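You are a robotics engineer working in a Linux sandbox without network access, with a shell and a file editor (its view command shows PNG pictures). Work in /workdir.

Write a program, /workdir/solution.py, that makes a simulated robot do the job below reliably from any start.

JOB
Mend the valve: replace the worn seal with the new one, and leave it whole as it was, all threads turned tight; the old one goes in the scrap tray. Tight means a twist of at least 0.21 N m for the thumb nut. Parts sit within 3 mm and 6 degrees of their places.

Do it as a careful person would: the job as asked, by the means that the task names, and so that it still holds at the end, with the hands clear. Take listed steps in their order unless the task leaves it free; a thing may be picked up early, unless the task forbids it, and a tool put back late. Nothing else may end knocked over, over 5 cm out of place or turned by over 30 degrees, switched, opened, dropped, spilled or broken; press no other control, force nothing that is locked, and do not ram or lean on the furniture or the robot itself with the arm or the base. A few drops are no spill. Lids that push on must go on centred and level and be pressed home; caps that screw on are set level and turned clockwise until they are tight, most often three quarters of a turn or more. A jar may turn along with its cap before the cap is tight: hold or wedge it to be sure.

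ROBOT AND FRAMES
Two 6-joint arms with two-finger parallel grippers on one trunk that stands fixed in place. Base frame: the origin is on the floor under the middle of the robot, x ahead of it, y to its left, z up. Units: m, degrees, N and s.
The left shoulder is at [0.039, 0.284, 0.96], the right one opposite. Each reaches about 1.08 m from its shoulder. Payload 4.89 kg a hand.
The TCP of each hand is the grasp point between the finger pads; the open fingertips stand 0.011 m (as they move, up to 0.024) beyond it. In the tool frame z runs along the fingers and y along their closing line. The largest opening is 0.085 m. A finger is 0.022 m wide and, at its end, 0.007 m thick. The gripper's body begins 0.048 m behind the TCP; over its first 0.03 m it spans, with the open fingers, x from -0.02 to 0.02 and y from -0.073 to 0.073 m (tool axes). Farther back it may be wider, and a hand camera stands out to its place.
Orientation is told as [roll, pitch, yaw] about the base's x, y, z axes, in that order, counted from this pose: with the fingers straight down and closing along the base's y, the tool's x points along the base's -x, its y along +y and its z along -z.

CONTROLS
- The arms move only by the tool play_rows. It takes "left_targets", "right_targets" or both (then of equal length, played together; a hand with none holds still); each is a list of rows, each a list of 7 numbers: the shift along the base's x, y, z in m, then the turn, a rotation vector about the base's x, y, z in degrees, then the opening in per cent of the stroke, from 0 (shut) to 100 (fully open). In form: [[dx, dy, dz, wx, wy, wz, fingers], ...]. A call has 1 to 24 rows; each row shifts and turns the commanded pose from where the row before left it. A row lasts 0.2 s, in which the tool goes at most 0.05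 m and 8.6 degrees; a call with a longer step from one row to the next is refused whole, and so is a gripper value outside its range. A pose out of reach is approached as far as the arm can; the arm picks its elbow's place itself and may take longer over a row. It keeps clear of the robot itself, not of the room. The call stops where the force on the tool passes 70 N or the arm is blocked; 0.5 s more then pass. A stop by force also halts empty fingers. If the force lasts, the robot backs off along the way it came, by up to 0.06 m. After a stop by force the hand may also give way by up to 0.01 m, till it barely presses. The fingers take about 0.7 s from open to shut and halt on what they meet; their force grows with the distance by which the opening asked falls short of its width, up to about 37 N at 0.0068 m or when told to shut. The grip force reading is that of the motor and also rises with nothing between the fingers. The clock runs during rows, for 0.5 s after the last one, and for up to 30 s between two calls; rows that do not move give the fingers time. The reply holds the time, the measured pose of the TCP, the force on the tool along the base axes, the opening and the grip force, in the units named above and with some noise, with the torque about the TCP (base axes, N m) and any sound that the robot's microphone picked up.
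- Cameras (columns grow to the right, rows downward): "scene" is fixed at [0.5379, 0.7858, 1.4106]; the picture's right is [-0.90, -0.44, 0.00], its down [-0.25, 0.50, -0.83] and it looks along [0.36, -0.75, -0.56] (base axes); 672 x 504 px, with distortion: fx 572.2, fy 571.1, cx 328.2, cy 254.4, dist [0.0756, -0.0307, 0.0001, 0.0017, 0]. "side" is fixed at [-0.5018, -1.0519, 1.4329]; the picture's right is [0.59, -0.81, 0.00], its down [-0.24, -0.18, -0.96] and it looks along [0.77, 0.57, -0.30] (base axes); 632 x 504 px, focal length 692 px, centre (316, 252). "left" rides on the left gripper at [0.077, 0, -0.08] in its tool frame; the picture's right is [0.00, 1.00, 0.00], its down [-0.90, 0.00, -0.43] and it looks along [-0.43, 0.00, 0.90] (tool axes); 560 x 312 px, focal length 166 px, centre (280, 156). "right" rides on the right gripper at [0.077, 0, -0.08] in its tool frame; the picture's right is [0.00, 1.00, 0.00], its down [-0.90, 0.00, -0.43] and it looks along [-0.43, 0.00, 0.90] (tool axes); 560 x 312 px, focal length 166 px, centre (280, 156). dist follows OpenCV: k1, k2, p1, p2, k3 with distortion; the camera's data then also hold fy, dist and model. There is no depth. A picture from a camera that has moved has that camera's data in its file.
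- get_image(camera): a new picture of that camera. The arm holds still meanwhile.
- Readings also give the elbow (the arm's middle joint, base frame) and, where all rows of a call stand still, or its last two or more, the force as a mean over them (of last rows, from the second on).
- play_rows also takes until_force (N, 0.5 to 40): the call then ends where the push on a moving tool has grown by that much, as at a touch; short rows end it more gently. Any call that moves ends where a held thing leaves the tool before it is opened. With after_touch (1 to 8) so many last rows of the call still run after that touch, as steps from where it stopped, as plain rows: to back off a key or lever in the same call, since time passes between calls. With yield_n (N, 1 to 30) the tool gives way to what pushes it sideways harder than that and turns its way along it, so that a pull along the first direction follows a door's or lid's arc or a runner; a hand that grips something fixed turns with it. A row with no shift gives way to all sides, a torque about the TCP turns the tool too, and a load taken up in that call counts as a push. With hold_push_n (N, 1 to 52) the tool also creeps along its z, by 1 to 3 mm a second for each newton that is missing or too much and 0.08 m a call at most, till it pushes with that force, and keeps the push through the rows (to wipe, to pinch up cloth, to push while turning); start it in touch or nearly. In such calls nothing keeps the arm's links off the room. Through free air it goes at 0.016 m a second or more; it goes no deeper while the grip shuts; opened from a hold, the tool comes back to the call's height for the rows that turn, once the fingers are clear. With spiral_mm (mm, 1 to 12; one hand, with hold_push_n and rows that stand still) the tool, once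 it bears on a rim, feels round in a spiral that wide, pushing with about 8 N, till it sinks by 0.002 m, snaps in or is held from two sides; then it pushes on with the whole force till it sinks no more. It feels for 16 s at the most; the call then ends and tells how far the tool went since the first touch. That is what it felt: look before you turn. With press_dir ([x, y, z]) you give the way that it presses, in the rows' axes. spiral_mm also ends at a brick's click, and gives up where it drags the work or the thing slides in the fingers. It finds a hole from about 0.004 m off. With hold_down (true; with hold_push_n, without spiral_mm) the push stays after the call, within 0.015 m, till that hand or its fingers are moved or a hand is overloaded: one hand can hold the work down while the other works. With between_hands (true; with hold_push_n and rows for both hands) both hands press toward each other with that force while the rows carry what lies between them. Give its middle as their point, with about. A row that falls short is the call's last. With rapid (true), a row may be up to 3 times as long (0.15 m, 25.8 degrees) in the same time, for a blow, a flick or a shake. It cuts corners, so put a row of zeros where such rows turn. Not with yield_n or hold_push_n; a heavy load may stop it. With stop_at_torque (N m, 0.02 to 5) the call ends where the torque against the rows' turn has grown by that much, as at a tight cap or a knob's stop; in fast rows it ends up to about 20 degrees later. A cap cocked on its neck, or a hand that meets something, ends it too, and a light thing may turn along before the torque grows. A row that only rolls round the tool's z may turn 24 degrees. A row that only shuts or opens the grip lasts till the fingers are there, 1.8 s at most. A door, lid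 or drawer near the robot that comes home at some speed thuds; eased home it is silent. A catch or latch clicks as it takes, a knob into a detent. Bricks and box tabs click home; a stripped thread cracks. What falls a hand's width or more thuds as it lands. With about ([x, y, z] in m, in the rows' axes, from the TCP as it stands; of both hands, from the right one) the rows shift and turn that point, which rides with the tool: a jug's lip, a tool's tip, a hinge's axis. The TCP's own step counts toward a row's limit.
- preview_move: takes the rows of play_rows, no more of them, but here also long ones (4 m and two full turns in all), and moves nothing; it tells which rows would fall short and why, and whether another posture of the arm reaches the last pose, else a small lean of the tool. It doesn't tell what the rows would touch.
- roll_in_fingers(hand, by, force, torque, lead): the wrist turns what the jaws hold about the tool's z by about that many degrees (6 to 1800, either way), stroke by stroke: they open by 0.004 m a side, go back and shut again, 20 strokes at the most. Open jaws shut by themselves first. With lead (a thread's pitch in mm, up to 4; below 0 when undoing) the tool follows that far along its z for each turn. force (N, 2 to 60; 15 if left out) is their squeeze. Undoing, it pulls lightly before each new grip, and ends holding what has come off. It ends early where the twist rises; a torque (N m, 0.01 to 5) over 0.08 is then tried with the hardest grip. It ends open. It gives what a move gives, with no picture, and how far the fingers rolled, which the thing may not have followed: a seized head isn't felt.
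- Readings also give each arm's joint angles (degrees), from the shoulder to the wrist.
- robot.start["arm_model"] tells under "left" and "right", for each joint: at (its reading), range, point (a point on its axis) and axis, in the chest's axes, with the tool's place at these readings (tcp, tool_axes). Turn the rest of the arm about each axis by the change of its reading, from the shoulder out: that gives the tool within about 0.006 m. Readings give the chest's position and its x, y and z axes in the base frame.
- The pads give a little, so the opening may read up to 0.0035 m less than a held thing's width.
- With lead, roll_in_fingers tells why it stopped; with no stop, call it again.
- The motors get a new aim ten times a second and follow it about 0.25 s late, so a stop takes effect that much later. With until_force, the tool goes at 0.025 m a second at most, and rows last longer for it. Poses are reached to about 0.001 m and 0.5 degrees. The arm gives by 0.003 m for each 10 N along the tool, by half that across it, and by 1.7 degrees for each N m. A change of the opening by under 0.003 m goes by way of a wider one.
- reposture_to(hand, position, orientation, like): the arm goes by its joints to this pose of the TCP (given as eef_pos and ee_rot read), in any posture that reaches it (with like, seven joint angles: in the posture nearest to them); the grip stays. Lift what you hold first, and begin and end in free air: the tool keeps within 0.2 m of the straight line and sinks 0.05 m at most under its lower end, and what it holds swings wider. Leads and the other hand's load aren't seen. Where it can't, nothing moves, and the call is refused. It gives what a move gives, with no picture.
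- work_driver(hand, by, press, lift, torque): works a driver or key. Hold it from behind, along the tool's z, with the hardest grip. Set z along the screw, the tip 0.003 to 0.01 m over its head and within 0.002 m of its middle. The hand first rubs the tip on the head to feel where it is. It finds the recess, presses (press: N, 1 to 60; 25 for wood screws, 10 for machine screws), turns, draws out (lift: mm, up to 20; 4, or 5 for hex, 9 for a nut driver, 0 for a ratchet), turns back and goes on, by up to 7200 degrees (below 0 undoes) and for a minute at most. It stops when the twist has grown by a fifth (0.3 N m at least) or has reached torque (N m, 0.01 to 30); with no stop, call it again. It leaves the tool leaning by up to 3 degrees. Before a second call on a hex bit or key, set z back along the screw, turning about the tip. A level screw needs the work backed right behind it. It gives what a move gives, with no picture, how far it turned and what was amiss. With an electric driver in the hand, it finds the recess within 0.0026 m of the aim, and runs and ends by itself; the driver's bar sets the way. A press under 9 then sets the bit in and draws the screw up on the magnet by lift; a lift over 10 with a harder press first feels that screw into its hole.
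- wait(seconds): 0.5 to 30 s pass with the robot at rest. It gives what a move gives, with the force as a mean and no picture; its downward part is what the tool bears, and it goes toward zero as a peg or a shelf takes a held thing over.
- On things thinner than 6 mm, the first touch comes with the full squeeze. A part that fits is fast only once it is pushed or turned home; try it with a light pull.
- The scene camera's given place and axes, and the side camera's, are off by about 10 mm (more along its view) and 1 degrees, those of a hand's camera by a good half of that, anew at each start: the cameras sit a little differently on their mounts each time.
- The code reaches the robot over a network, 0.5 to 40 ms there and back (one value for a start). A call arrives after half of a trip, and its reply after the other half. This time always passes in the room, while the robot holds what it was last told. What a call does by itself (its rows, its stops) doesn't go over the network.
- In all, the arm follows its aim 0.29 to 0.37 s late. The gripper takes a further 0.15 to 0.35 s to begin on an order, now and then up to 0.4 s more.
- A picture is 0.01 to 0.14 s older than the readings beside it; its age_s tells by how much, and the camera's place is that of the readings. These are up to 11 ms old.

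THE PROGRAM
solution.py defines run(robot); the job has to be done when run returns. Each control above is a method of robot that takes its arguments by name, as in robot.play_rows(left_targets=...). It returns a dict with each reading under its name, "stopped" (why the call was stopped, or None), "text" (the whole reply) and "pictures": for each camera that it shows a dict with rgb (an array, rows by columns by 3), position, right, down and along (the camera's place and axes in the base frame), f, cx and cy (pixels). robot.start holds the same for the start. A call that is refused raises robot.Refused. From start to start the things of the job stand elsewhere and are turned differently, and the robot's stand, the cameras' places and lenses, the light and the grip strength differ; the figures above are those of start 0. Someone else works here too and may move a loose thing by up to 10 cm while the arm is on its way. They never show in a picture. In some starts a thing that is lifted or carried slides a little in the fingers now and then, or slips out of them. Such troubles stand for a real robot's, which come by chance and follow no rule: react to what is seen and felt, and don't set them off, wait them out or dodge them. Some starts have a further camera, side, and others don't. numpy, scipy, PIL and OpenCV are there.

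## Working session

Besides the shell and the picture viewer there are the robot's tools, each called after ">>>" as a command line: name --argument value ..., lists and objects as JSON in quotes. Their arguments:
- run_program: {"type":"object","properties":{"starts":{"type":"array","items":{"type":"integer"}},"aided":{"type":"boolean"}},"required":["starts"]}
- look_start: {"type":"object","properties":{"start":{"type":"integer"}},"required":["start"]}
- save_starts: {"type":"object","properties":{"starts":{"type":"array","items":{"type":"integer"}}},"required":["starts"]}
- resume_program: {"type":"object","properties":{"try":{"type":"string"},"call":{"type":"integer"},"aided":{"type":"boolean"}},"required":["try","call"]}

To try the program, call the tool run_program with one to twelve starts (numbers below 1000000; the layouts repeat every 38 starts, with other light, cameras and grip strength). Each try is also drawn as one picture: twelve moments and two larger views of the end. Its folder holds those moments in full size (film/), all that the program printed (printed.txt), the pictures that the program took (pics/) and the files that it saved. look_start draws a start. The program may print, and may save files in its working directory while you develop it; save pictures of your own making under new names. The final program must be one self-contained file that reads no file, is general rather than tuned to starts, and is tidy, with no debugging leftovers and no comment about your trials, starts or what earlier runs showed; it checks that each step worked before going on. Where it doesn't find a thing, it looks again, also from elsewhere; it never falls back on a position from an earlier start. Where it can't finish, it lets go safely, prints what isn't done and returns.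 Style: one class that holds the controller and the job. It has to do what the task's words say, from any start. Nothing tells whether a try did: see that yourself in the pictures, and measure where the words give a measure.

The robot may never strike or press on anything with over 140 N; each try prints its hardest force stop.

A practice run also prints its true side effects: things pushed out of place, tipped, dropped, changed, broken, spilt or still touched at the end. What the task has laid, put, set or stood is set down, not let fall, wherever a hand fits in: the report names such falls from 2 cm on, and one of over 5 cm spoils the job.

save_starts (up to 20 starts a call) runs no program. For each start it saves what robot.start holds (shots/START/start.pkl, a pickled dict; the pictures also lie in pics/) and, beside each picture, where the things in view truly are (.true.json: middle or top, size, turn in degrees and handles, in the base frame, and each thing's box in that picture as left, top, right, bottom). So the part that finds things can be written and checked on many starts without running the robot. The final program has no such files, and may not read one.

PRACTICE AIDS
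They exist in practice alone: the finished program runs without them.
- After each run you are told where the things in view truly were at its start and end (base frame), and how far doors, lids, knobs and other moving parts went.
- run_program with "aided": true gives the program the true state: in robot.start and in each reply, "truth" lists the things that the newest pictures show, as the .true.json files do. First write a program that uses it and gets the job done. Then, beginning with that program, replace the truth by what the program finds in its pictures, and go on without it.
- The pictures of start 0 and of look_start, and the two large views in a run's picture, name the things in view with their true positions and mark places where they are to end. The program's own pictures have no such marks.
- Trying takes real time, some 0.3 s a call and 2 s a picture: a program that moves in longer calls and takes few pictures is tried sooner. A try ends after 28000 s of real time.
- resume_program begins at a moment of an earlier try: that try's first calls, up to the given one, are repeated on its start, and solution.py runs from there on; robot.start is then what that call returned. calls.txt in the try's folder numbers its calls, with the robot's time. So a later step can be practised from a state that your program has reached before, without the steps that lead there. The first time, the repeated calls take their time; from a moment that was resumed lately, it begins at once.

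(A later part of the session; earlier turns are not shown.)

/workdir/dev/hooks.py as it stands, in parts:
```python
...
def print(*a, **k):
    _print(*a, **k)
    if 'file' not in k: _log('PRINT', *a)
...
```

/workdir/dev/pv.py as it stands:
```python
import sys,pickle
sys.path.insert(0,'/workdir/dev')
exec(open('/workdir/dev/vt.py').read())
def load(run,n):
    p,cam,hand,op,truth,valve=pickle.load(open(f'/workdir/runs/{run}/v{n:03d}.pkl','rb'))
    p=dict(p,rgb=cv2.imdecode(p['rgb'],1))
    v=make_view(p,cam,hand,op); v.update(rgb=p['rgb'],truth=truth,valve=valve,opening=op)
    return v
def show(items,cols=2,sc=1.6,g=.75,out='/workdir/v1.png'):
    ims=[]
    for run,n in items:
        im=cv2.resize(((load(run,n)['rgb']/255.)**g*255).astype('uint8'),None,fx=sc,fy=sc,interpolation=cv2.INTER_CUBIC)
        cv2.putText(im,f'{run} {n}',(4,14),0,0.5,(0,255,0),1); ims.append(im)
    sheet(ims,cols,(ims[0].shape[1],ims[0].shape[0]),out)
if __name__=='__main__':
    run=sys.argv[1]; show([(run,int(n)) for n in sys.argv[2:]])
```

View /workdir/v1.png

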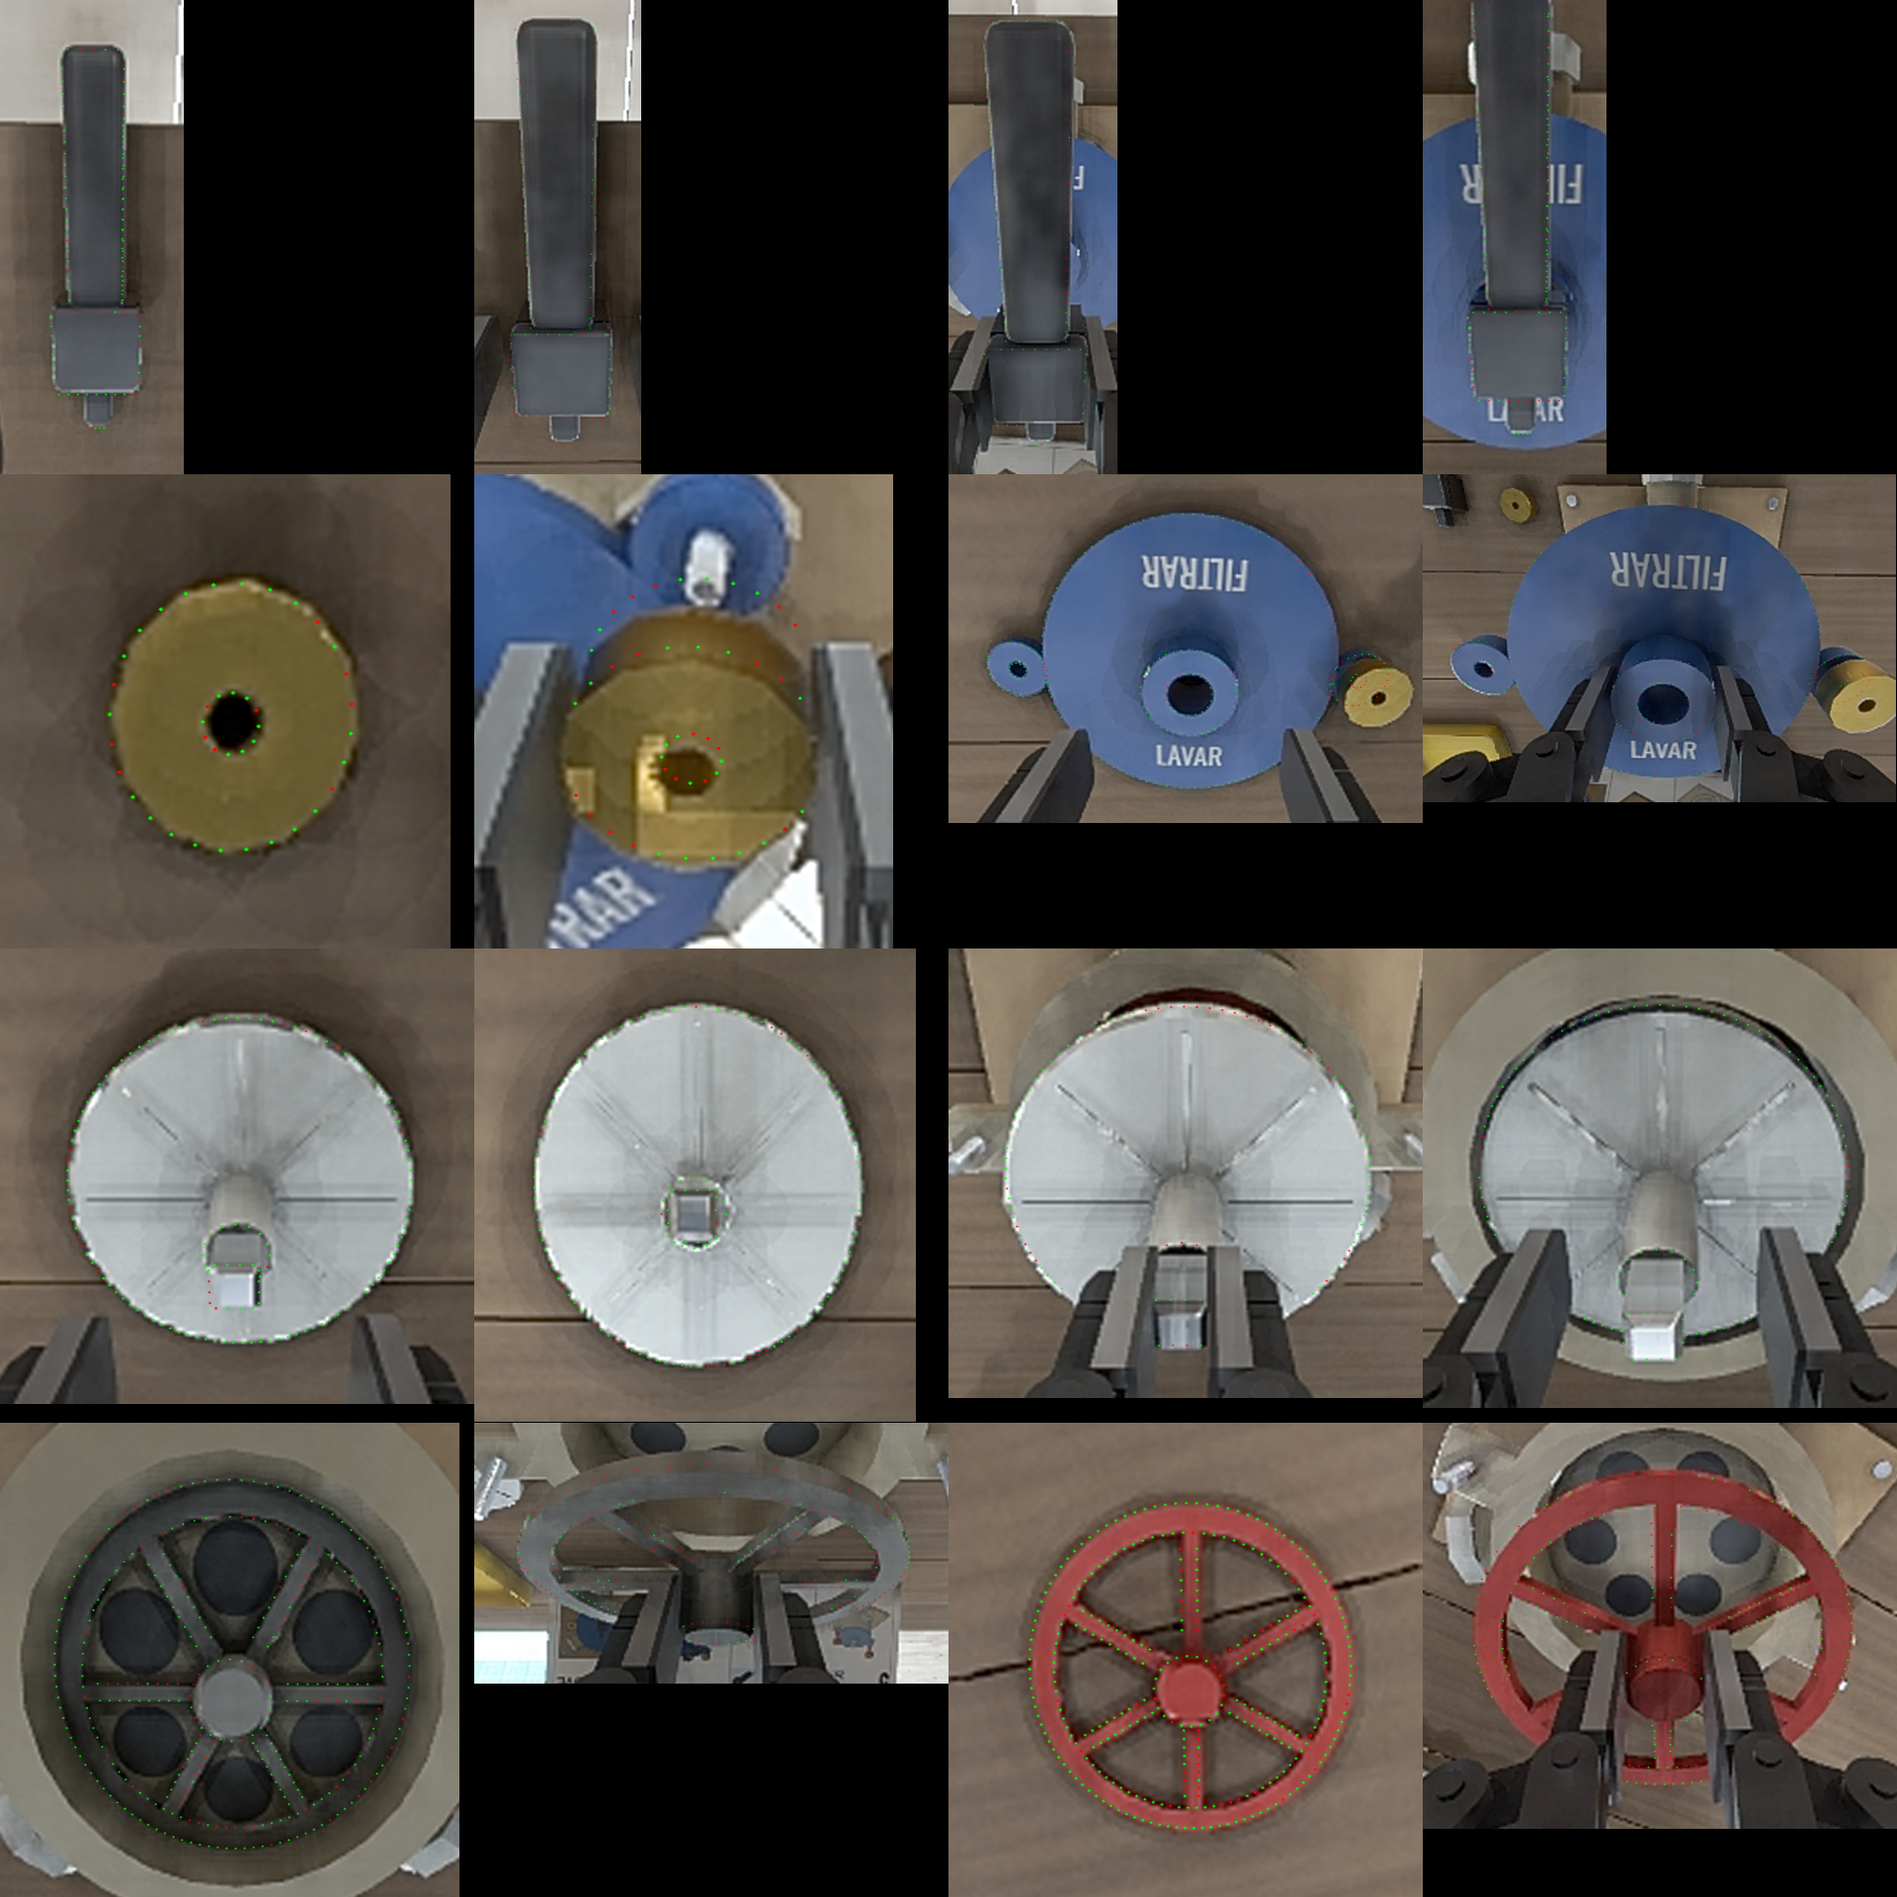

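```bash
cd /workdir && python - <<'EOF'
import sys; sys.argv=['x']; __name__='x'
exec(open('/workdir/dev/pv.py').read())
import re,glob
first=True
for run in sorted(glob.glob('/workdir/runs/015_*'))+['/workdir/runs/014_start0']:
    r=run.split('/')[-1]
    prev=None
    for f in sorted(glob.glob(run+'/v*.pkl')):
        t=pickle.load(open(f,'rb'))[4] or []
        for th in t:
            if 'tray' in th['name']:
                if first: print(th); first=False
                key=str({k:v for k,v in th.items() if k in('middle','top','centre','yaw')})
                if key!=prev:
                    prev=key; print(r,f[-7:-4],key)
show([('015_start2',29),('015_start2',31),('015_start1',59),('015_start1',60)])
EOF
```

```text
{'name': 'scrap tray', 'top': [1.04, -0.38, 0.744], 'size': [0.14, 0.14], 'yaw': -90.0}
015_start1 001 {'top': [1.04, -0.38, 0.744], 'yaw': -90.0}
015_start1 013 {'centre': [1.04, -0.38, 0.752], 'yaw': -90.0}
015_start1 014 {'top': [1.04, -0.38, 0.744], 'yaw': -90.0}
015_start1 015 {'centre': [1.04, -0.38, 0.752], 'yaw': -90.0}
015_start1 016 {'top': [1.04, -0.38, 0.744], 'yaw': -90.0}
015_start1 016 {'centre': [1.04, -0.38, 0.752], 'yaw': -90.0}
015_start1 017 {'top': [1.04, -0.38, 0.744], 'yaw': -90.0}
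015_start1 017 {'centre': [1.04, -0.38, 0.752], 'yaw': -90.0}
015_start1 018 {'top': [1.04, -0.38, 0.744], 'yaw': -90.0}
015_start1 018 {'centre': [1.04, -0.38, 0.752], 'yaw': -90.0}
015_start1 019 {'top': [1.04, -0.38, 0.744], 'yaw': -90.0}
015_start1 019 {'centre': [1.04, -0.38, 0.752], 'yaw': -90.0}
015_start1 020 {'top': [1.04, -0.38, 0.744], 'yaw': -90.0}
015_start1 021 {'centre': [1.04, -0.38, 0.752], 'yaw': -90.0}
015_start1 022 {'top': [1.04, -0.38, 0.744], 'yaw': -90.0}
015_start1 022 {'centre': [1.04, -0.38, 0.752], 'yaw': -90.0}
015_start1 023 {'top': [1.04, -0.38, 0.744], 'yaw': -90.0}
015_start1 024 {'centre': [1.04, -0.38, 0.752], 'yaw': -90.0}
015_start1 025 {'top': [1.04, -0.38, 0.744], 'yaw': -90.0}
015_start1 025 {'centre': [1.04, -0.38, 0.752], 'yaw': -90.0}
015_start1 026 {'top': [1.04, -0.38, 0.744], 'yaw': -90.0}
015_start1 027 {'centre': [1.04, -0.38, 0.752], 'yaw': -90.0}
015_start1 028 {'top': [1.04, -0.38, 0.744], 'yaw': -90.0}
015_start1 028 {'centre': [1.04, -0.38, 0.752], 'yaw': -90.0}
015_start1 029 {'top': [1.04, -0.38, 0.744], 'yaw': -90.0}
015_start1 029 {'centre': [1.04, -0.38, 0.752], 'yaw': -90.0}
015_start1 030 {'top': [1.04, -0.38, 0.744], 'yaw': -90.0}
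015_start1 031 {'centre': [1.04, -0.38, 0.752], 'yaw': -90.0}
015_start1 032 {'top': [1.04, -0.38, 0.744], 'yaw': -90.0}
015_start1 032 {'centre': [1.04, -0.38, 0.752], 'yaw': -90.0}
015_start1 033 {'top': [1.04, -0.38, 0.744], 'yaw': -90.0}
015_start1 033 {'centre': [1.04, -0.38, 0.752], 'yaw': -90.0}
015_start1 034 {'top': [1.04, -0.38, 0.744], 'yaw': -90.0}
015_start1 038 {'centre': [1.04, -0.38, 0.752], 'yaw': -90.0}
015_start1 039 {'top': [1.04, -0.38, 0.744], 'yaw': -90.0}
015_start1 039 {'centre': [1.04, -0.38, 0.752], 'yaw': -90.0}
015_start1 040 {'top': [1.04, -0.38, 0.744], 'yaw': -90.0}
015_start1 042 {'centre': [1.04, -0.38, 0.752], 'yaw': -90.0}
015_start1 043 {'top': [1.04, -0.38, 0.744], 'yaw': -90.0}
015_start1 043 {'centre': [1.04, -0.38, 0.752], 'yaw': -90.0}
015_start1 044 {'top': [1.04, -0.38, 0.744], 'yaw': -90.0}
015_start1 046 {'centre': [1.04, -0.38, 0.752], 'yaw': -90.0}
015_start1 047 {'top': [1.04, -0.38, 0.744], 'yaw': -90.0}
015_start1 047 {'centre': [1.04, -0.38, 0.752], 'yaw': -90.0}
015_start1 048 {'top': [1.04, -0.38, 0.744], 'yaw': -90.0}
015_start1 048 {'centre': [1.04, -0.38, 0.752], 'yaw': -90.0}
015_start1 049 {'top': [1.04, -0.38, 0.744], 'yaw': -90.0}
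015_start1 049 {'centre': [1.04, -0.38, 0.752], 'yaw': -90.0}
015_start1 050 {'top': [1.04, -0.38, 0.744], 'yaw': -90.0}
015_start1 050 {'centre': [1.04, -0.38, 0.752], 'yaw': -90.0}
015_start1 051 {'top': [1.04, -0.38, 0.744], 'yaw': -90.0}
015_start1 051 {'centre': [1.04, -0.38, 0.752], 'yaw': -90.0}
015_start1 052 {'top': [1.04, -0.38, 0.744], 'yaw': -90.0}
015_start1 052 {'centre': [1.04, -0.38, 0.752], 'yaw': -90.0}
015_start1 053 {'top': [1.04, -0.38, 0.744], 'yaw': -90.0}
015_start1 053 {'centre': [1.04, -0.38, 0.752], 'yaw': -90.0}
015_start1 054 {'top': [1.04, -0.38, 0.744], 'yaw': -90.0}
015_start1 057 {'centre': [1.04, -0.38, 0.752], 'yaw': -90.0}
015_start1 058 {'top': [1.04, -0.38, 0.744], 'yaw': -90.0}
015_start1 058 {'centre': [1.04, -0.38, 0.752], 'yaw': -90.0}
015_start1 059 {'top': [1.04, -0.38, 0.744], 'yaw': -90.0}
015_start1 059 {'centre': [1.04, -0.38, 0.752], 'yaw': -90.0}
015_start1 060 {'top': [1.04, -0.38, 0.744], 'yaw': -90.0}
015_start1 060 {'centre': [1.04, -0.38, 0.752], 'yaw': -90.0}
015_start1 061 {'top': [1.04, -0.38, 0.744], 'yaw': -90.0}
015_start1 061 {'centre': [1.04, -0.38, 0.752], 'yaw': -90.0}
015_start1 062 {'top': [1.04, -0.38, 0.744], 'yaw': -90.0}
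015_start1 065 {'centre': [1.04, -0.38, 0.752], 'yaw': -90.0}
015_start1 066 {'top': [1.04, -0.38, 0.744], 'yaw': -90.0}
015_start1 066 {'centre': [1.04, -0.38, 0.752], 'yaw': -90.0}
015_start1 067 {'top': [1.04, -0.38, 0.744], 'yaw': -90.0}
015_start11 001 {'top': [1.04, -0.33, 0.744], 'yaw': -90.0}
015_start11 013 {'centre': [1.04, -0.33, 0.752], 'yaw': -90.0}
015_start11 014 {'top': [1.04, -0.33, 0.744], 'yaw': -90.0}
015_start11 015 {'centre': [1.04, -0.33, 0.752], 'yaw': -90.0}
015_start11 016 {'top': [1.04, -0.33, 0.744], 'yaw': -90.0}
015_start11 016 {'centre': [1.04, -0.33, 0.752], 'yaw': -90.0}
015_start11 017 {'top': [1.04, -0.33, 0.744], 'yaw': -90.0}
015_start11 017 {'centre': [1.04, -0.33, 0.752], 'yaw': -90.0}
015_start11 018 {'top': [1.04, -0.33, 0.744], 'yaw': -90.0}
015_start11 018 {'centre': [1.04, -0.33, 0.752], 'yaw': -90.0}
015_start11 019 {'top': [1.04, -0.33, 0.744], 'yaw': -90.0}
015_start11 019 {'centre': [1.04, -0.33, 0.752], 'yaw': -90.0}
015_start11 020 {'top': [1.04, -0.33, 0.744], 'yaw': -90.0}
015_start11 021 {'centre': [1.04, -0.33, 0.752], 'yaw': -90.0}
015_start11 022 {'top': [1.04, -0.33, 0.744], 'yaw': -90.0}
015_start11 022 {'centre': [1.04, -0.33, 0.752], 'yaw': -90.0}
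015_start11 023 {'top': [1.04, -0.33, 0.744], 'yaw': -90.0}
015_start11 024 {'centre': [1.04, -0.33, 0.752], 'yaw': -90.0}
015_start11 025 {'top': [1.04, -0.33, 0.744], 'yaw': -90.0}
015_start11 025 {'centre': [1.04, -0.33, 0.752], 'yaw': -90.0}
015_start11 026 {'top': [1.04, -0.33, 0.744], 'yaw': -90.0}
015_start11 027 {'centre': [1.04, -0.33, 0.752], 'yaw': -90.0}
015_start11 028 {'top': [1.04, -0.33, 0.744], 'yaw': -90.0}
015_start11 028 {'centre': [1.04, -0.33, 0.752], 'yaw': -90.0}
015_start11 029 {'top': [1.04, -0.33, 0.744], 'yaw': -90.0}
015_start11 029 {'centre': [1.04, -0.33, 0.752], 'yaw': -90.0}
015_start11 030 {'top': [1.04, -0.33, 0.744], 'yaw': -90.0}
015_start11 031 {'centre': [1.04, -0.33, 0.752], 'yaw': -90.0}
015_start11 032 {'top': [1.04, -0.33, 0.744], 'yaw': -90.0}
015_start11 032 {'centre': [1.04, -0.33, 0.752], 'yaw': -90.0}
015_start11 033 {'top': [1.04, -0.33, 0.744], 'yaw': -90.0}
015_start11 033 {'centre': [1.04, -0.33, 0.752], 'yaw': -90.0}
015_start11 034 {'top': [1.04, -0.33, 0.744], 'yaw': -90.0}
015_start11 038 {'centre': [1.04, -0.33, 0.752], 'yaw': -90.0}
015_start11 039 {'top': [1.04, -0.33, 0.744], 'yaw': -90.0}
015_start11 039 {'centre': [1.04, -0.33, 0.752], 'yaw': -90.0}
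015_start11 040 {'top': [1.04, -0.33, 0.744], 'yaw': -90.0}
015_start11 042 {'centre': [1.04, -0.33, 0.752], 'yaw': -90.0}
015_start11 043 {'top': [1.04, -0.33, 0.744], 'yaw': -90.0}
015_start11 043 {'centre': [1.04, -0.33, 0.752], 'yaw': -90.0}
015_start11 044 {'top': [1.04, -0.33, 0.744], 'yaw': -90.0}
015_start11 046 {'centre': [1.04, -0.33, 0.752], 'yaw': -90.0}
015_start11 047 {'top': [1.04, -0.33, 0.744], 'yaw': -90.0}
015_start11 047 {'centre': [1.04, -0.33, 0.752], 'yaw': -90.0}
015_start11 048 {'top': [1.04, -0.33, 0.744], 'yaw': -90.0}
015_start11 048 {'centre': [1.04, -0.33, 0.752], 'yaw': -90.0}
015_start11 049 {'top': [1.04, -0.33, 0.744], 'yaw': -90.0}
015_start11 049 {'centre': [1.04, -0.33, 0.752], 'yaw': -90.0}
015_start11 050 {'top': [1.04, -0.33, 0.744], 'yaw': -90.0}
015_start11 050 {'centre': [1.04, -0.33, 0.752], 'yaw': -90.0}
015_start11 051 {'top': [1.04, -0.33, 0.744], 'yaw': -90.0}
015_start11 051 {'centre': [1.04, -0.33, 0.752], 'yaw': -90.0}
015_start11 052 {'top': [1.04, -0.33, 0.744], 'yaw': -90.0}
015_start11 052 {'centre': [1.04, -0.33, 0.752], 'yaw': -90.0}
015_start11 053 {'top': [1.04, -0.33, 0.744], 'yaw': -90.0}
015_start11 057 {'centre': [1.04, -0.33, 0.752], 'yaw': -90.0}
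015_start11 058 {'top': [1.04, -0.33, 0.744], 'yaw': -90.0}
015_start11 058 {'centre': [1.04, -0.33, 0.752], 'yaw': -90.0}
015_start11 059 {'top': [1.04, -0.33, 0.744], 'yaw': -90.0}
015_start2 001 {'top': [1.04, -0.33, 0.744], 'yaw': -90.0}
015_start2 013 {'centre': [1.04, -0.33, 0.752], 'yaw': -90.0}
015_start2 014 {'top': [1.04, -0.33, 0.744], 'yaw': -90.0}
015_start2 015 {'centre': [1.04, -0.33, 0.752], 'yaw': -90.0}
015_start2 016 {'top': [1.04, -0.33, 0.744], 'yaw': -90.0}
015_start2 016 {'centre': [1.04, -0.33, 0.752], 'yaw': -90.0}
015_start2 017 {'top': [1.04, -0.33, 0.744], 'yaw': -90.0}
015_start2 017 {'centre': [1.04, -0.33, 0.752], 'yaw': -90.0}
015_start2 018 {'top': [1.04, -0.33, 0.744], 'yaw': -90.0}
015_start2 018 {'centre': [1.04, -0.33, 0.752], 'yaw': -90.0}
015_start2 019 {'top': [1.04, -0.33, 0.744], 'yaw': -90.0}
015_start2 019 {'centre': [1.04, -0.33, 0.752], 'yaw': -90.0}
015_start2 020 {'top': [1.04, -0.33, 0.744], 'yaw': -90.0}
015_start2 021 {'centre': [1.04, -0.33, 0.752], 'yaw': -90.0}
015_start2 022 {'top': [1.04, -0.33, 0.744], 'yaw': -90.0}
015_start2 022 {'centre': [1.04, -0.33, 0.752], 'yaw': -90.0}
015_start2 023 {'top': [1.04, -0.33, 0.744], 'yaw': -90.0}
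015_start2 024 {'centre': [1.04, -0.33, 0.752], 'yaw': -90.0}
015_start2 025 {'top': [1.04, -0.33, 0.744], 'yaw': -90.0}
015_start2 025 {'centre': [1.04, -0.33, 0.752], 'yaw': -90.0}
015_start2 026 {'top': [1.04, -0.33, 0.744], 'yaw': -90.0}
015_start2 027 {'centre': [1.04, -0.33, 0.752], 'yaw': -90.0}
015_start2 028 {'top': [1.04, -0.33, 0.744], 'yaw': -90.0}
015_start2 028 {'centre': [1.04, -0.33, 0.752], 'yaw': -90.0}
015_start2 029 {'top': [1.04, -0.33, 0.744], 'yaw': -90.0}
015_start2 029 {'centre': [1.04, -0.33, 0.752], 'yaw': -90.0}
015_start2 030 {'top': [1.04, -0.33, 0.744], 'yaw': -90.0}
015_start2 031 {'centre': [1.04, -0.33, 0.752], 'yaw': -90.0}
015_start2 032 {'top': [1.038, -0.33, 0.744], 'yaw': -90.0}
015_start2 032 {'centre': [1.038, -0.33, 0.752], 'yaw': -90.0}
015_start2 033 {'top': [1.038, -0.33, 0.744], 'yaw': -90.0}
015_start2 033 {'centre': [1.038, -0.33, 0.752], 'yaw': -90.0}
015_start2 034 {'top': [1.038, -0.33, 0.744], 'yaw': -90.0}
015_start2 034 {'centre': [1.038, -0.33, 0.752], 'yaw': -90.0}
015_start2 035 {'top': [1.038, -0.33, 0.744], 'yaw': -90.0}
015_start2 035 {'centre': [1.038, -0.33, 0.752], 'yaw': -90.0}
015_start2 036 {'top': [1.038, -0.33, 0.744], 'yaw': -90.0}
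015_start2 036 {'centre': [1.038, -0.33, 0.752], 'yaw': -90.0}
015_start2 037 {'top': [1.039, -0.331, 0.744], 'yaw': -90.0}
015_start2 037 {'centre': [1.039, -0.331, 0.752], 'yaw': -90.0}
015_start2 038 {'top': [1.039, -0.331, 0.744], 'yaw': -90.0}
015_start2 038 {'centre': [1.039, -0.331, 0.752], 'yaw': -90.0}
015_start2 039 {'top': [1.039, -0.331, 0.744], 'yaw': -90.0}
015_start2 043 {'centre': [1.039, -0.331, 0.752], 'yaw': -90.0}
015_start2 044 {'top': [1.039, -0.331, 0.744], 'yaw': -90.0}
015_start2 044 {'centre': [1.039, -0.331, 0.752], 'yaw': -90.0}
015_start2 045 {'top': [1.039, -0.331, 0.744], 'yaw': -90.0}
015_start2 047 {'centre': [1.039, -0.331, 0.752], 'yaw': -90.0}
015_start2 048 {'top': [1.039, -0.331, 0.744], 'yaw': -90.0}
015_start2 048 {'centre': [1.039, -0.331, 0.752], 'yaw': -90.0}
015_start2 049 {'top': [1.039, -0.331, 0.744], 'yaw': -90.0}
015_start2 051 {'centre': [1.039, -0.331, 0.752], 'yaw': -90.0}
015_start2 052 {'top': [1.039, -0.331, 0.744], 'yaw': -90.0}
015_start2 052 {'centre': [1.039, -0.331, 0.752], 'yaw': -90.0}
015_start2 053 {'top': [1.039, -0.331, 0.744], 'yaw': -90.0}
015_start2 053 {'centre': [1.039, -0.331, 0.752], 'yaw': -90.0}
015_start2 054 {'top': [1.039, -0.331, 0.744], 'yaw': -90.0}
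015_start2 054 {'centre': [1.039, -0.331, 0.752], 'yaw': -90.0}
015_start2 055 {'top': [1.039, -0.331, 0.744], 'yaw': -90.0}
015_start2 055 {'centre': [1.039, -0.331, 0.752], 'yaw': -90.0}
015_start2 056 {'top': [1.039, -0.331, 0.744], 'yaw': -90.0}
015_start2 056 {'centre': [1.039, -0.331, 0.752], 'yaw': -90.0}
015_start2 057 {'top': [1.039, -0.331, 0.744], 'yaw': -90.0}
015_start2 057 {'centre': [1.039, -0.331, 0.752], 'yaw': -90.0}
015_start3 001 {'top': [1.09, -0.28, 0.744], 'yaw': -90.0}
015_start3 013 {'centre': [1.09, -0.28, 0.752], 'yaw': -90.0}
015_start3 014 {'top': [1.09, -0.28, 0.744], 'yaw': -90.0}
015_start3 015 {'centre': [1.09, -0.28, 0.752], 'yaw': -90.0}
015_start3 016 {'top': [1.09, -0.28, 0.744], 'yaw': -90.0}
015_start3 016 {'centre': [1.09, -0.28, 0.752], 'yaw': -90.0}
015_start3 017 {'top': [1.09, -0.28, 0.744], 'yaw': -90.0}
015_start3 017 {'centre': [1.09, -0.28, 0.752], 'yaw': -90.0}
015_start3 018 {'top': [1.09, -0.28, 0.744], 'yaw': -90.0}
015_start3 018 {'centre': [1.09, -0.28, 0.752], 'yaw': -90.0}
015_start3 019 {'top': [1.09, -0.28, 0.744], 'yaw': -90.0}
015_start3 019 {'centre': [1.09, -0.28, 0.752], 'yaw': -90.0}
015_start3 020 {'top': [1.09, -0.28, 0.744], 'yaw': -90.0}
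015_start32 001 {'top': [1.09, -0.43, 0.744], 'yaw': -90.0}
015_start32 013 {'centre': [1.09, -0.43, 0.752], 'yaw': -90.0}
015_start32 014 {'top': [1.09, -0.43, 0.744], 'yaw': -90.0}
015_start32 015 {'centre': [1.09, -0.43, 0.752], 'yaw': -90.0}
015_start32 016 {'top': [1.09, -0.43, 0.744], 'yaw': -90.0}
015_start32 016 {'centre': [1.09, -0.43, 0.752], 'yaw': -90.0}
015_start32 017 {'top': [1.09, -0.43, 0.744], 'yaw': -90.0}
015_start32 017 {'centre': [1.09, -0.43, 0.752], 'yaw': -90.0}
015_start32 018 {'top': [1.09, -0.43, 0.744], 'yaw': -90.0}
015_start32 018 {'centre': [1.09, -0.43, 0.752], 'yaw': -90.0}
015_start32 019 {'top': [1.09, -0.43, 0.744], 'yaw': -90.0}
015_start32 019 {'centre': [1.09, -0.43, 0.752], 'yaw': -90.0}
015_start32 020 {'top': [1.09, -0.43, 0.744], 'yaw': -90.0}
015_start32 021 {'centre': [1.09, -0.43, 0.752], 'yaw': -90.0}
015_start32 022 {'top': [1.09, -0.43, 0.744], 'yaw': -90.0}
015_start32 022 {'centre': [1.09, -0.43, 0.752], 'yaw': -90.0}
015_start32 023 {'top': [1.09, -0.43, 0.744], 'yaw': -90.0}
015_start32 024 {'centre': [1.09, -0.43, 0.752], 'yaw': -90.0}
015_start32 025 {'top': [1.09, -0.43, 0.744], 'yaw': -90.0}
015_start32 025 {'centre': [1.09, -0.43, 0.752], 'yaw': -90.0}
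015_start32 026 {'top': [1.09, -0.43, 0.744], 'yaw': -90.0}
015_start32 027 {'centre': [1.09, -0.43, 0.752], 'yaw': -90.0}
015_start32 028 {'top': [1.09, -0.43, 0.744], 'yaw': -90.0}
015_start32 028 {'centre': [1.09, -0.43, 0.752], 'yaw': -90.0}
015_start32 029 {'top': [1.09, -0.43, 0.744], 'yaw': -90.0}
015_start32 029 {'centre': [1.09, -0.43, 0.752], 'yaw': -90.0}
015_start32 030 {'top': [1.09, -0.43, 0.744], 'yaw': -90.0}
015_start32 031 {'centre': [1.09, -0.43, 0.752], 'yaw': -90.0}
015_start32 032 {'top': [1.09, -0.43, 0.744], 'yaw': -90.0}
015_start32 032 {'centre': [1.09, -0.43, 0.752], 'yaw': -90.0}
015_start32 033 {'top': [1.09, -0.43, 0.744], 'yaw': -90.0}
015_start32 033 {'centre': [1.09, -0.43, 0.752], 'yaw': -90.0}
015_start32 034 {'top': [1.09, -0.43, 0.744], 'yaw': -90.0}
015_start32 038 {'centre': [1.09, -0.43, 0.752], 'yaw': -90.0}
015_start32 039 {'top': [1.09, -0.43, 0.744], 'yaw': -90.0}
015_start32 039 {'centre': [1.09, -0.43, 0.752], 'yaw': -90.0}
015_start32 040 {'top': [1.09, -0.43, 0.744], 'yaw': -90.0}
015_start32 042 {'centre': [1.09, -0.43, 0.752], 'yaw': -90.0}
015_start32 043 {'top': [1.09, -0.43, 0.744], 'yaw': -90.0}
015_start32 043 {'centre': [1.09, -0.43, 0.752], 'yaw': -90.0}
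015_start32 044 {'top': [1.09, -0.43, 0.744], 'yaw': -90.0}
015_start32 046 {'centre': [1.09, -0.43, 0.752], 'yaw': -90.0}
015_start32 047 {'top': [1.09, -0.43, 0.744], 'yaw': -90.0}
015_start32 047 {'centre': [1.09, -0.43, 0.752], 'yaw': -90.0}
015_start32 048 {'top': [1.09, -0.43, 0.744], 'yaw': -90.0}
015_start32 048 {'centre': [1.09, -0.43, 0.752], 'yaw': -90.0}
015_start32 049 {'top': [1.09, -0.43, 0.744], 'yaw': -90.0}
015_start32 049 {'centre': [1.09, -0.43, 0.752], 'yaw': -90.0}
015_start32 050 {'top': [1.09, -0.43, 0.744], 'yaw': -90.0}
015_start32 050 {'centre': [1.09, -0.43, 0.752], 'yaw': -90.0}
015_start32 051 {'top': [1.09, -0.43, 0.744], 'yaw': -90.0}
015_start32 051 {'centre': [1.09, -0.43, 0.752], 'yaw': -90.0}
015_start32 052 {'top': [1.09, -0.43, 0.744], 'yaw': -90.0}
015_start32 052 {'centre': [1.09, -0.43, 0.752], 'yaw': -90.0}
015_start32 053 {'top': [1.09, -0.43, 0.744], 'yaw': -90.0}
015_start32 056 {'centre': [1.09, -0.43, 0.752], 'yaw': -90.0}
015_start32 057 {'top': [1.09, -0.43, 0.744], 'yaw': -90.0}
015_start32 057 {'centre': [1.09, -0.43, 0.752], 'yaw': -90.0}
015_start32 058 {'top': [1.09, -0.43, 0.744], 'yaw': -90.0}
015_start4 001 {'top': [1.04, -0.33, 0.744], 'yaw': -90.0}
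015_start4 013 {'centre': [1.04, -0.33, 0.752], 'yaw': -90.0}
015_start4 014 {'top': [1.04, -0.33, 0.744], 'yaw': -90.0}
015_start4 015 {'centre': [1.04, -0.33, 0.752], 'yaw': -90.0}
015_start4 016 {'top': [1.04, -0.33, 0.744], 'yaw': -90.0}
015_start4 016 {'centre': [1.04, -0.33, 0.752], 'yaw': -90.0}
015_start4 017 {'top': [1.04, -0.33, 0.744], 'yaw': -90.0}
015_start4 017 {'centre': [1.04, -0.33, 0.752], 'yaw': -90.0}
015_start4 018 {'top': [1.04, -0.33, 0.744], 'yaw': -90.0}
015_start4 018 {'centre': [1.04, -0.33, 0.752], 'yaw': -90.0}
015_start4 019 {'top': [1.04, -0.33, 0.744], 'yaw': -90.0}
015_start4 019 {'centre': [1.04, -0.33, 0.752], 'yaw': -90.0}
015_start4 020 {'top': [1.04, -0.33, 0.744], 'yaw': -90.0}
015_start4 021 {'centre': [1.04, -0.33, 0.752], 'yaw': -90.0}
015_start4 022 {'top': [1.04, -0.33, 0.744], 'yaw': -90.0}
015_start4 022 {'centre': [1.04, -0.33, 0.752], 'yaw': -90.0}
015_start4 023 {'top': [1.04, -0.33, 0.744], 'yaw': -90.0}
015_start4 024 {'centre': [1.04, -0.33, 0.752], 'yaw': -90.0}
015_start4 025 {'top': [1.04, -0.33, 0.744], 'yaw': -90.0}
015_start4 025 {'centre': [1.04, -0.33, 0.752], 'yaw': -90.0}
015_start4 026 {'top': [1.04, -0.33, 0.744], 'yaw': -90.0}
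015_start4 027 {'centre': [1.04, -0.33, 0.752], 'yaw': -90.0}
015_start4 028 {'top': [1.04, -0.33, 0.744], 'yaw': -90.0}
015_start4 028 {'centre': [1.04, -0.33, 0.752], 'yaw': -90.0}
015_start4 029 {'top': [1.04, -0.33, 0.744], 'yaw': -90.0}
015_start4 029 {'centre': [1.04, -0.33, 0.752], 'yaw': -90.0}
015_start4 030 {'top': [1.04, -0.33, 0.744], 'yaw': -90.0}
015_start4 031 {'centre': [1.04, -0.33, 0.752], 'yaw': -90.0}
015_start4 032 {'top': [1.04, -0.33, 0.744], 'yaw': -90.0}
015_start4 032 {'centre': [1.04, -0.33, 0.752], 'yaw': -90.0}
015_start4 033 {'top': [1.04, -0.33, 0.744], 'yaw': -90.0}
015_start4 033 {'centre': [1.04, -0.33, 0.752], 'yaw': -90.0}
015_start4 034 {'top': [1.04, -0.33, 0.744], 'yaw': -90.0}
015_start4 038 {'centre': [1.04, -0.33, 0.752], 'yaw': -90.0}
015_start4 039 {'top': [1.04, -0.33, 0.744], 'yaw': -90.0}
015_start4 039 {'centre': [1.04, -0.33, 0.752], 'yaw': -90.0}
015_start4 040 {'top': [1.04, -0.33, 0.744], 'yaw': -90.0}
015_start4 042 {'centre': [1.04, -0.33, 0.752], 'yaw': -90.0}
015_start4 043 {'top': [1.04, -0.33, 0.744], 'yaw': -90.0}
015_start4 043 {'centre': [1.04, -0.33, 0.752], 'yaw': -90.0}
015_start4 044 {'top': [1.04, -0.33, 0.744], 'yaw': -90.0}
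015_start4 046 {'centre': [1.04, -0.33, 0.752], 'yaw': -90.0}
015_start4 047 {'top': [1.04, -0.33, 0.744], 'yaw': -90.0}
015_start4 047 {'centre': [1.04, -0.33, 0.752], 'yaw': -90.0}
015_start4 048 {'top': [1.04, -0.33, 0.744], 'yaw': -90.0}
015_start4 048 {'centre': [1.04, -0.33, 0.752], 'yaw': -90.0}
015_start4 049 {'top': [1.04, -0.33, 0.744], 'yaw': -90.0}
015_start4 049 {'centre': [1.04, -0.33, 0.752], 'yaw': -90.0}
015_start4 050 {'top': [1.04, -0.33, 0.744], 'yaw': -90.0}
015_start4 050 {'centre': [1.04, -0.33, 0.752], 'yaw': -90.0}
015_start4 051 {'top': [1.04, -0.33, 0.744], 'yaw': -90.0}
015_start4 051 {'centre': [1.04, -0.33, 0.752], 'yaw': -90.0}
015_start4 052 {'top': [1.04, -0.33, 0.744], 'yaw': -90.0}
015_start4 052 {'centre': [1.04, -0.33, 0.752], 'yaw': -90.0}
015_start4 053 {'top': [1.04, -0.33, 0.744], 'yaw': -90.0}
015_start4 056 {'centre': [1.04, -0.33, 0.752], 'yaw': -90.0}
015_start4 057 {'top': [1.04, -0.33, 0.744], 'yaw': -90.0}
015_start4 057 {'centre': [1.04, -0.33, 0.752], 'yaw': -90.0}
015_start4 058 {'top': [1.04, -0.33, 0.744], 'yaw': -90.0}
015_start5 001 {'top': [1.04, -0.43, 0.744], 'yaw': -90.0}
015_start5 004 {'centre': [1.04, -0.43, 0.752], 'yaw': -90.0}
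015_start5 005 {'top': [1.04, -0.43, 0.744], 'yaw': -90.0}
015_start5 013 {'centre': [1.04, -0.43, 0.752], 'yaw': -90.0}
015_start5 014 {'top': [1.04, -0.43, 0.744], 'yaw': -90.0}
015_start5 015 {'centre': [1.04, -0.43, 0.752], 'yaw': -90.0}
015_start5 016 {'top': [1.04, -0.43, 0.744], 'yaw': -90.0}
015_start5 016 {'centre': [1.04, -0.43, 0.752], 'yaw': -90.0}
015_start5 017 {'top': [1.04, -0.43, 0.744], 'yaw': -90.0}
015_start5 017 {'centre': [1.04, -0.43, 0.752], 'yaw': -90.0}
015_start5 018 {'top': [1.04, -0.43, 0.744], 'yaw': -90.0}
015_start5 018 {'centre': [1.04, -0.43, 0.752], 'yaw': -90.0}
015_start5 019 {'top': [1.04, -0.43, 0.744], 'yaw': -90.0}
015_start5 019 {'centre': [1.04, -0.43, 0.752], 'yaw': -90.0}
015_start5 020 {'top': [1.04, -0.43, 0.744], 'yaw': -90.0}
015_start5 021 {'centre': [1.04, -0.43, 0.752], 'yaw': -90.0}
015_start5 022 {'top': [1.04, -0.43, 0.744], 'yaw': -90.0}
015_start5 022 {'centre': [1.04, -0.43, 0.752], 'yaw': -90.0}
015_start5 023 {'top': [1.04, -0.43, 0.744], 'yaw': -90.0}
015_start5 024 {'centre': [1.04, -0.43, 0.752], 'yaw': -90.0}
015_start5 025 {'top': [1.04, -0.43, 0.744], 'yaw': -90.0}
015_start5 025 {'centre': [1.04, -0.43, 0.752], 'yaw': -90.0}
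015_start5 026 {'top': [1.04, -0.43, 0.744], 'yaw': -90.0}
015_start5 027 {'centre': [1.04, -0.43, 0.752], 'yaw': -90.0}
015_start5 028 {'top': [1.04, -0.43, 0.744], 'yaw': -90.0}
015_start5 028 {'centre': [1.04, -0.43, 0.752], 'yaw': -90.0}
015_start5 029 {'top': [1.04, -0.43, 0.744], 'yaw': -90.0}
015_start5 029 {'centre': [1.04, -0.43, 0.752], 'yaw': -90.0}
015_start5 030 {'top': [1.04, -0.43, 0.744], 'yaw': -90.0}
015_start5 031 {'centre': [1.04, -0.43, 0.752], 'yaw': -90.0}
015_start5 032 {'top': [1.039, -0.43, 0.744], 'yaw': -90.0}
015_start5 032 {'centre': [1.039, -0.43, 0.752], 'yaw': -90.0}
015_start5 033 {'top': [1.039, -0.43, 0.744], 'yaw': -90.0}
015_start5 033 {'centre': [1.039, -0.43, 0.752], 'yaw': -90.0}
015_start5 034 {'top': [1.039, -0.43, 0.744], 'yaw': -90.0}
015_start5 041 {'centre': [1.039, -0.43, 0.752], 'yaw': -90.0}
015_start5 042 {'top': [1.039, -0.43, 0.744], 'yaw': -90.0}
015_start5 042 {'centre': [1.039, -0.43, 0.752], 'yaw': -90.0}
015_start5 043 {'top': [1.039, -0.43, 0.744], 'yaw': -90.0}
015_start5 045 {'centre': [1.039, -0.43, 0.752], 'yaw': -90.0}
015_start5 046 {'top': [1.039, -0.43, 0.744], 'yaw': -90.0}
015_start5 046 {'centre': [1.039, -0.43, 0.752], 'yaw': -90.0}
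015_start5 047 {'top': [1.039, -0.43, 0.744], 'yaw': -90.0}
015_start5 049 {'centre': [1.039, -0.43, 0.752], 'yaw': -90.0}
015_start5 050 {'top': [1.039, -0.43, 0.744], 'yaw': -90.0}
015_start5 050 {'centre': [1.039, -0.43, 0.752], 'yaw': -90.0}
015_start5 051 {'top': [1.039, -0.43, 0.744], 'yaw': -90.0}
015_start5 051 {'centre': [1.039, -0.43, 0.752], 'yaw': -90.0}
015_start5 052 {'top': [1.039, -0.43, 0.744], 'yaw': -90.0}
015_start5 052 {'centre': [1.039, -0.43, 0.752], 'yaw': -90.0}
015_start5 053 {'top': [1.039, -0.43, 0.744], 'yaw': -90.0}
015_start5 053 {'centre': [1.039, -0.43, 0.752], 'yaw': -90.0}
015_start5 054 {'top': [1.039, -0.43, 0.744], 'yaw': -90.0}
015_start5 054 {'centre': [1.039, -0.43, 0.752], 'yaw': -90.0}
015_start5 055 {'top': [1.039, -0.43, 0.744], 'yaw': -90.0}
015_start5 055 {'centre': [1.039, -0.43, 0.752], 'yaw': -90.0}
015_start5 056 {'top': [1.039, -0.43, 0.744], 'yaw': -90.0}
015_start5 056 {'centre': [1.039, -0.43, 0.752], 'yaw': -90.0}
015_start5 057 {'top': [1.039, -0.43, 0.744], 'yaw': -90.0}
015_start5 057 {'centre': [1.039, -0.43, 0.752], 'yaw': -90.0}
015_start5 058 {'top': [1.039, -0.43, 0.744], 'yaw': -90.0}
015_start5 058 {'centre': [1.039, -0.43, 0.752], 'yaw': -90.0}
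015_start5 059 {'top': [1.039, -0.43, 0.744], 'yaw': -90.0}
015_start5 059 {'centre': [1.039, -0.43, 0.752], 'yaw': -90.0}
015_start5 060 {'top': [1.039, -0.43, 0.744], 'yaw': -90.0}
015_start5 060 {'centre': [1.039, -0.43, 0.752], 'yaw': -90.0}
015_start5 061 {'top': [1.039, -0.43, 0.744], 'yaw': -90.0}
015_start5 061 {'centre': [1.039, -0.43, 0.752], 'yaw': -90.0}
015_start5 062 {'top': [1.039, -0.43, 0.744], 'yaw': -90.0}
015_start5 062 {'centre': [1.039, -0.43, 0.752], 'yaw': -90.0}
015_start5 063 {'top': [1.039, -0.43, 0.744], 'yaw': -90.0}
015_start5 063 {'centre': [1.039, -0.43, 0.752], 'yaw': -90.0}
015_start5 064 {'top': [1.039, -0.43, 0.744], 'yaw': -90.0}
015_start5 068 {'centre': [1.039, -0.43, 0.752], 'yaw': -90.0}
015_start5 069 {'top': [1.039, -0.43, 0.744], 'yaw': -90.0}
015_start5 069 {'centre': [1.039, -0.43, 0.752], 'yaw': -90.0}
015_start5 070 {'top': [1.039, -0.43, 0.744], 'yaw': -90.0}
015_start6 001 {'top': [1.09, -0.23, 0.744], 'yaw': -90.0}
015_start6 013 {'centre': [1.09, -0.23, 0.752], 'yaw': -90.0}
015_start6 014 {'top': [1.09, -0.23, 0.744], 'yaw': -90.0}
015_start6 015 {'centre': [1.09, -0.23, 0.752], 'yaw': -90.0}
015_start6 016 {'top': [1.09, -0.23, 0.744], 'yaw': -90.0}
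015_start6 016 {'centre': [1.09, -0.23, 0.752], 'yaw': -90.0}
015_start6 017 {'top': [1.09, -0.23, 0.744], 'yaw': -90.0}
015_start6 017 {'centre': [1.09, -0.23, 0.752], 'yaw': -90.0}
015_start6 018 {'top': [1.09, -0.23, 0.744], 'yaw': -90.0}
015_start6 018 {'centre': [1.09, -0.23, 0.752], 'yaw': -90.0}
015_start6 019 {'top': [1.09, -0.23, 0.744], 'yaw': -90.0}
015_start6 019 {'centre': [1.09, -0.23, 0.752], 'yaw': -90.0}
015_start6 020 {'top': [1.09, -0.23, 0.744], 'yaw': -90.0}
014_start0 001 {'top': [1.04, -0.43, 0.744], 'yaw': -90.0}
014_start0 013 {'centre': [1.04, -0.43, 0.752], 'yaw': -90.0}
014_start0 014 {'top': [1.04, -0.43, 0.744], 'yaw': -90.0}
014_start0 016 {'centre': [1.04, -0.43, 0.752], 'yaw': -90.0}
014_start0 017 {'top': [1.04, -0.43, 0.744], 'yaw': -90.0}
014_start0 017 {'centre': [1.04, -0.43, 0.752], 'yaw': -90.0}
014_start0 018 {'top': [1.04, -0.43, 0.744], 'yaw': -90.0}
014_start0 018 {'centre': [1.04, -0.43, 0.752], 'yaw': -90.0}
014_start0 019 {'top': [1.04, -0.43, 0.744], 'yaw': -90.0}
014_start0 019 {'centre': [1.04, -0.43, 0.752], 'yaw': -90.0}
014_start0 020 {'top': [1.04, -0.43, 0.744], 'yaw': -90.0}
014_start0 020 {'centre': [1.04, -0.43, 0.752], 'yaw': -90.0}
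014_start0 021 {'top': [1.04, -0.43, 0.744], 'yaw': -90.0}
014_start0 021 {'centre': [1.04, -0.43, 0.752], 'yaw': -90.0}
014_start0 022 {'top': [1.04, -0.43, 0.744], 'yaw': -90.0}
014_start0 024 {'centre': [1.04, -0.43, 0.752], 'yaw': -90.0}
014_start0 025 {'top': [1.04, -0.43, 0.744], 'yaw': -90.0}
014_start0 025 {'centre': [1.04, -0.43, 0.752], 'yaw': -90.0}
014_start0 026 {'top': [1.04, -0.43, 0.744], 'yaw': -90.0}
014_start0 028 {'centre': [1.04, -0.43, 0.752], 'yaw': -90.0}
014_start0 029 {'top': [1.04, -0.43, 0.744], 'yaw': -90.0}
014_start0 029 {'centre': [1.04, -0.43, 0.752], 'yaw': -90.0}
014_start0 030 {'top': [1.04, -0.43, 0.744], 'yaw': -90.0}
014_start0 032 {'centre': [1.04, -0.43, 0.752], 'yaw': -90.0}
014_start0 033 {'top': [1.04, -0.43, 0.744], 'yaw': -90.0}
014_start0 033 {'centre': [1.04, -0.43, 0.752], 'yaw': -90.0}
014_start0 034 {'top': [1.04, -0.43, 0.744], 'yaw': -90.0}
014_start0 036 {'centre': [1.04, -0.43, 0.752], 'yaw': -90.0}
014_start0 037 {'top': [1.04, -0.43, 0.744], 'yaw': -90.0}
014_start0 037 {'centre': [1.04, -0.43, 0.752], 'yaw': -90.0}
014_start0 038 {'top': [1.04, -0.43, 0.744], 'yaw': -90.0}
014_start0 042 {'centre': [1.04, -0.43, 0.752], 'yaw': -90.0}
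014_start0 043 {'top': [1.04, -0.43, 0.744], 'yaw': -90.0}
014_start0 043 {'centre': [1.04, -0.43, 0.752], 'yaw': -90.0}
014_start0 044 {'top': [1.04, -0.43, 0.744], 'yaw': -90.0}
014_start0 044 {'centre': [1.04, -0.43, 0.752], 'yaw': -90.0}
014_start0 045 {'top': [1.04, -0.43, 0.744], 'yaw': -90.0}
014_start0 045 {'centre': [1.04, -0.43, 0.752], 'yaw': -90.0}
014_start0 046 {'top': [1.04, -0.43, 0.744], 'yaw': -90.0}
014_start0 046 {'centre': [1.04, -0.43, 0.752], 'yaw': -90.0}
014_start0 047 {'top': [1.04, -0.43, 0.744], 'yaw': -90.0}
014_start0 047 {'centre': [1.04, -0.43, 0.752], 'yaw': -90.0}
014_start0 048 {'top': [1.04, -0.43, 0.744], 'yaw': -90.0}
014_start0 050 {'centre': [1.04, -0.43, 0.752], 'yaw': -90.0}
014_start0 051 {'top': [1.04, -0.43, 0.744], 'yaw': -90.0}
014_start0 051 {'centre': [1.04, -0.43, 0.752], 'yaw': -90.0}
014_start0 052 {'top': [1.04, -0.43, 0.744], 'yaw': -90.0}
014_start0 054 {'centre': [1.04, -0.43, 0.752], 'yaw': -90.0}
014_start0 055 {'top': [1.04, -0.43, 0.744], 'yaw': -90.0}
014_start0 055 {'centre': [1.04, -0.43, 0.752], 'yaw': -90.0}
014_start0 056 {'top': [1.04, -0.43, 0.744], 'yaw': -90.0}
014_start0 056 {'centre': [1.04, -0.43, 0.752], 'yaw': -90.0}
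014_start0 057 {'top': [1.04, -0.43, 0.744], 'yaw': -90.0}
014_start0 057 {'centre': [1.04, -0.43, 0.752], 'yaw': -90.0}
014_start0 058 {'top': [1.04, -0.43, 0.744], 'yaw': -90.0}
014_start0 058 {'centre': [1.04, -0.43, 0.752], 'yaw': -90.0}
014_start0 059 {'top': [1.04, -0.43, 0.744], 'yaw': -90.0}
014_start0 059 {'centre': [1.04, -0.43, 0.752], 'yaw': -90.0}
014_start0 060 {'top': [1.04, -0.43, 0.744], 'yaw': -90.0}
014_start0 060 {'centre': [1.04, -0.43, 0.752], 'yaw': -90.0}
014_start0 061 {'top': [1.04, -0.43, 0.744], 'yaw': -90.0}
014_start0 061 {'centre': [1.04, -0.43, 0.752], 'yaw': -90.0}
014_start0 062 {'top': [1.04, -0.43, 0.744], 'yaw': -90.0}
014_start0 066 {'centre': [1.04, -0.43, 0.752], 'yaw': -90.0}
014_start0 067 {'top': [1.04, -0.43, 0.744], 'yaw': -90.0}
014_start0 067 {'centre': [1.04, -0.43, 0.752], 'yaw': -90.0}
014_start0 068 {'top': [1.04, -0.43, 0.744], 'yaw': -90.0}
```

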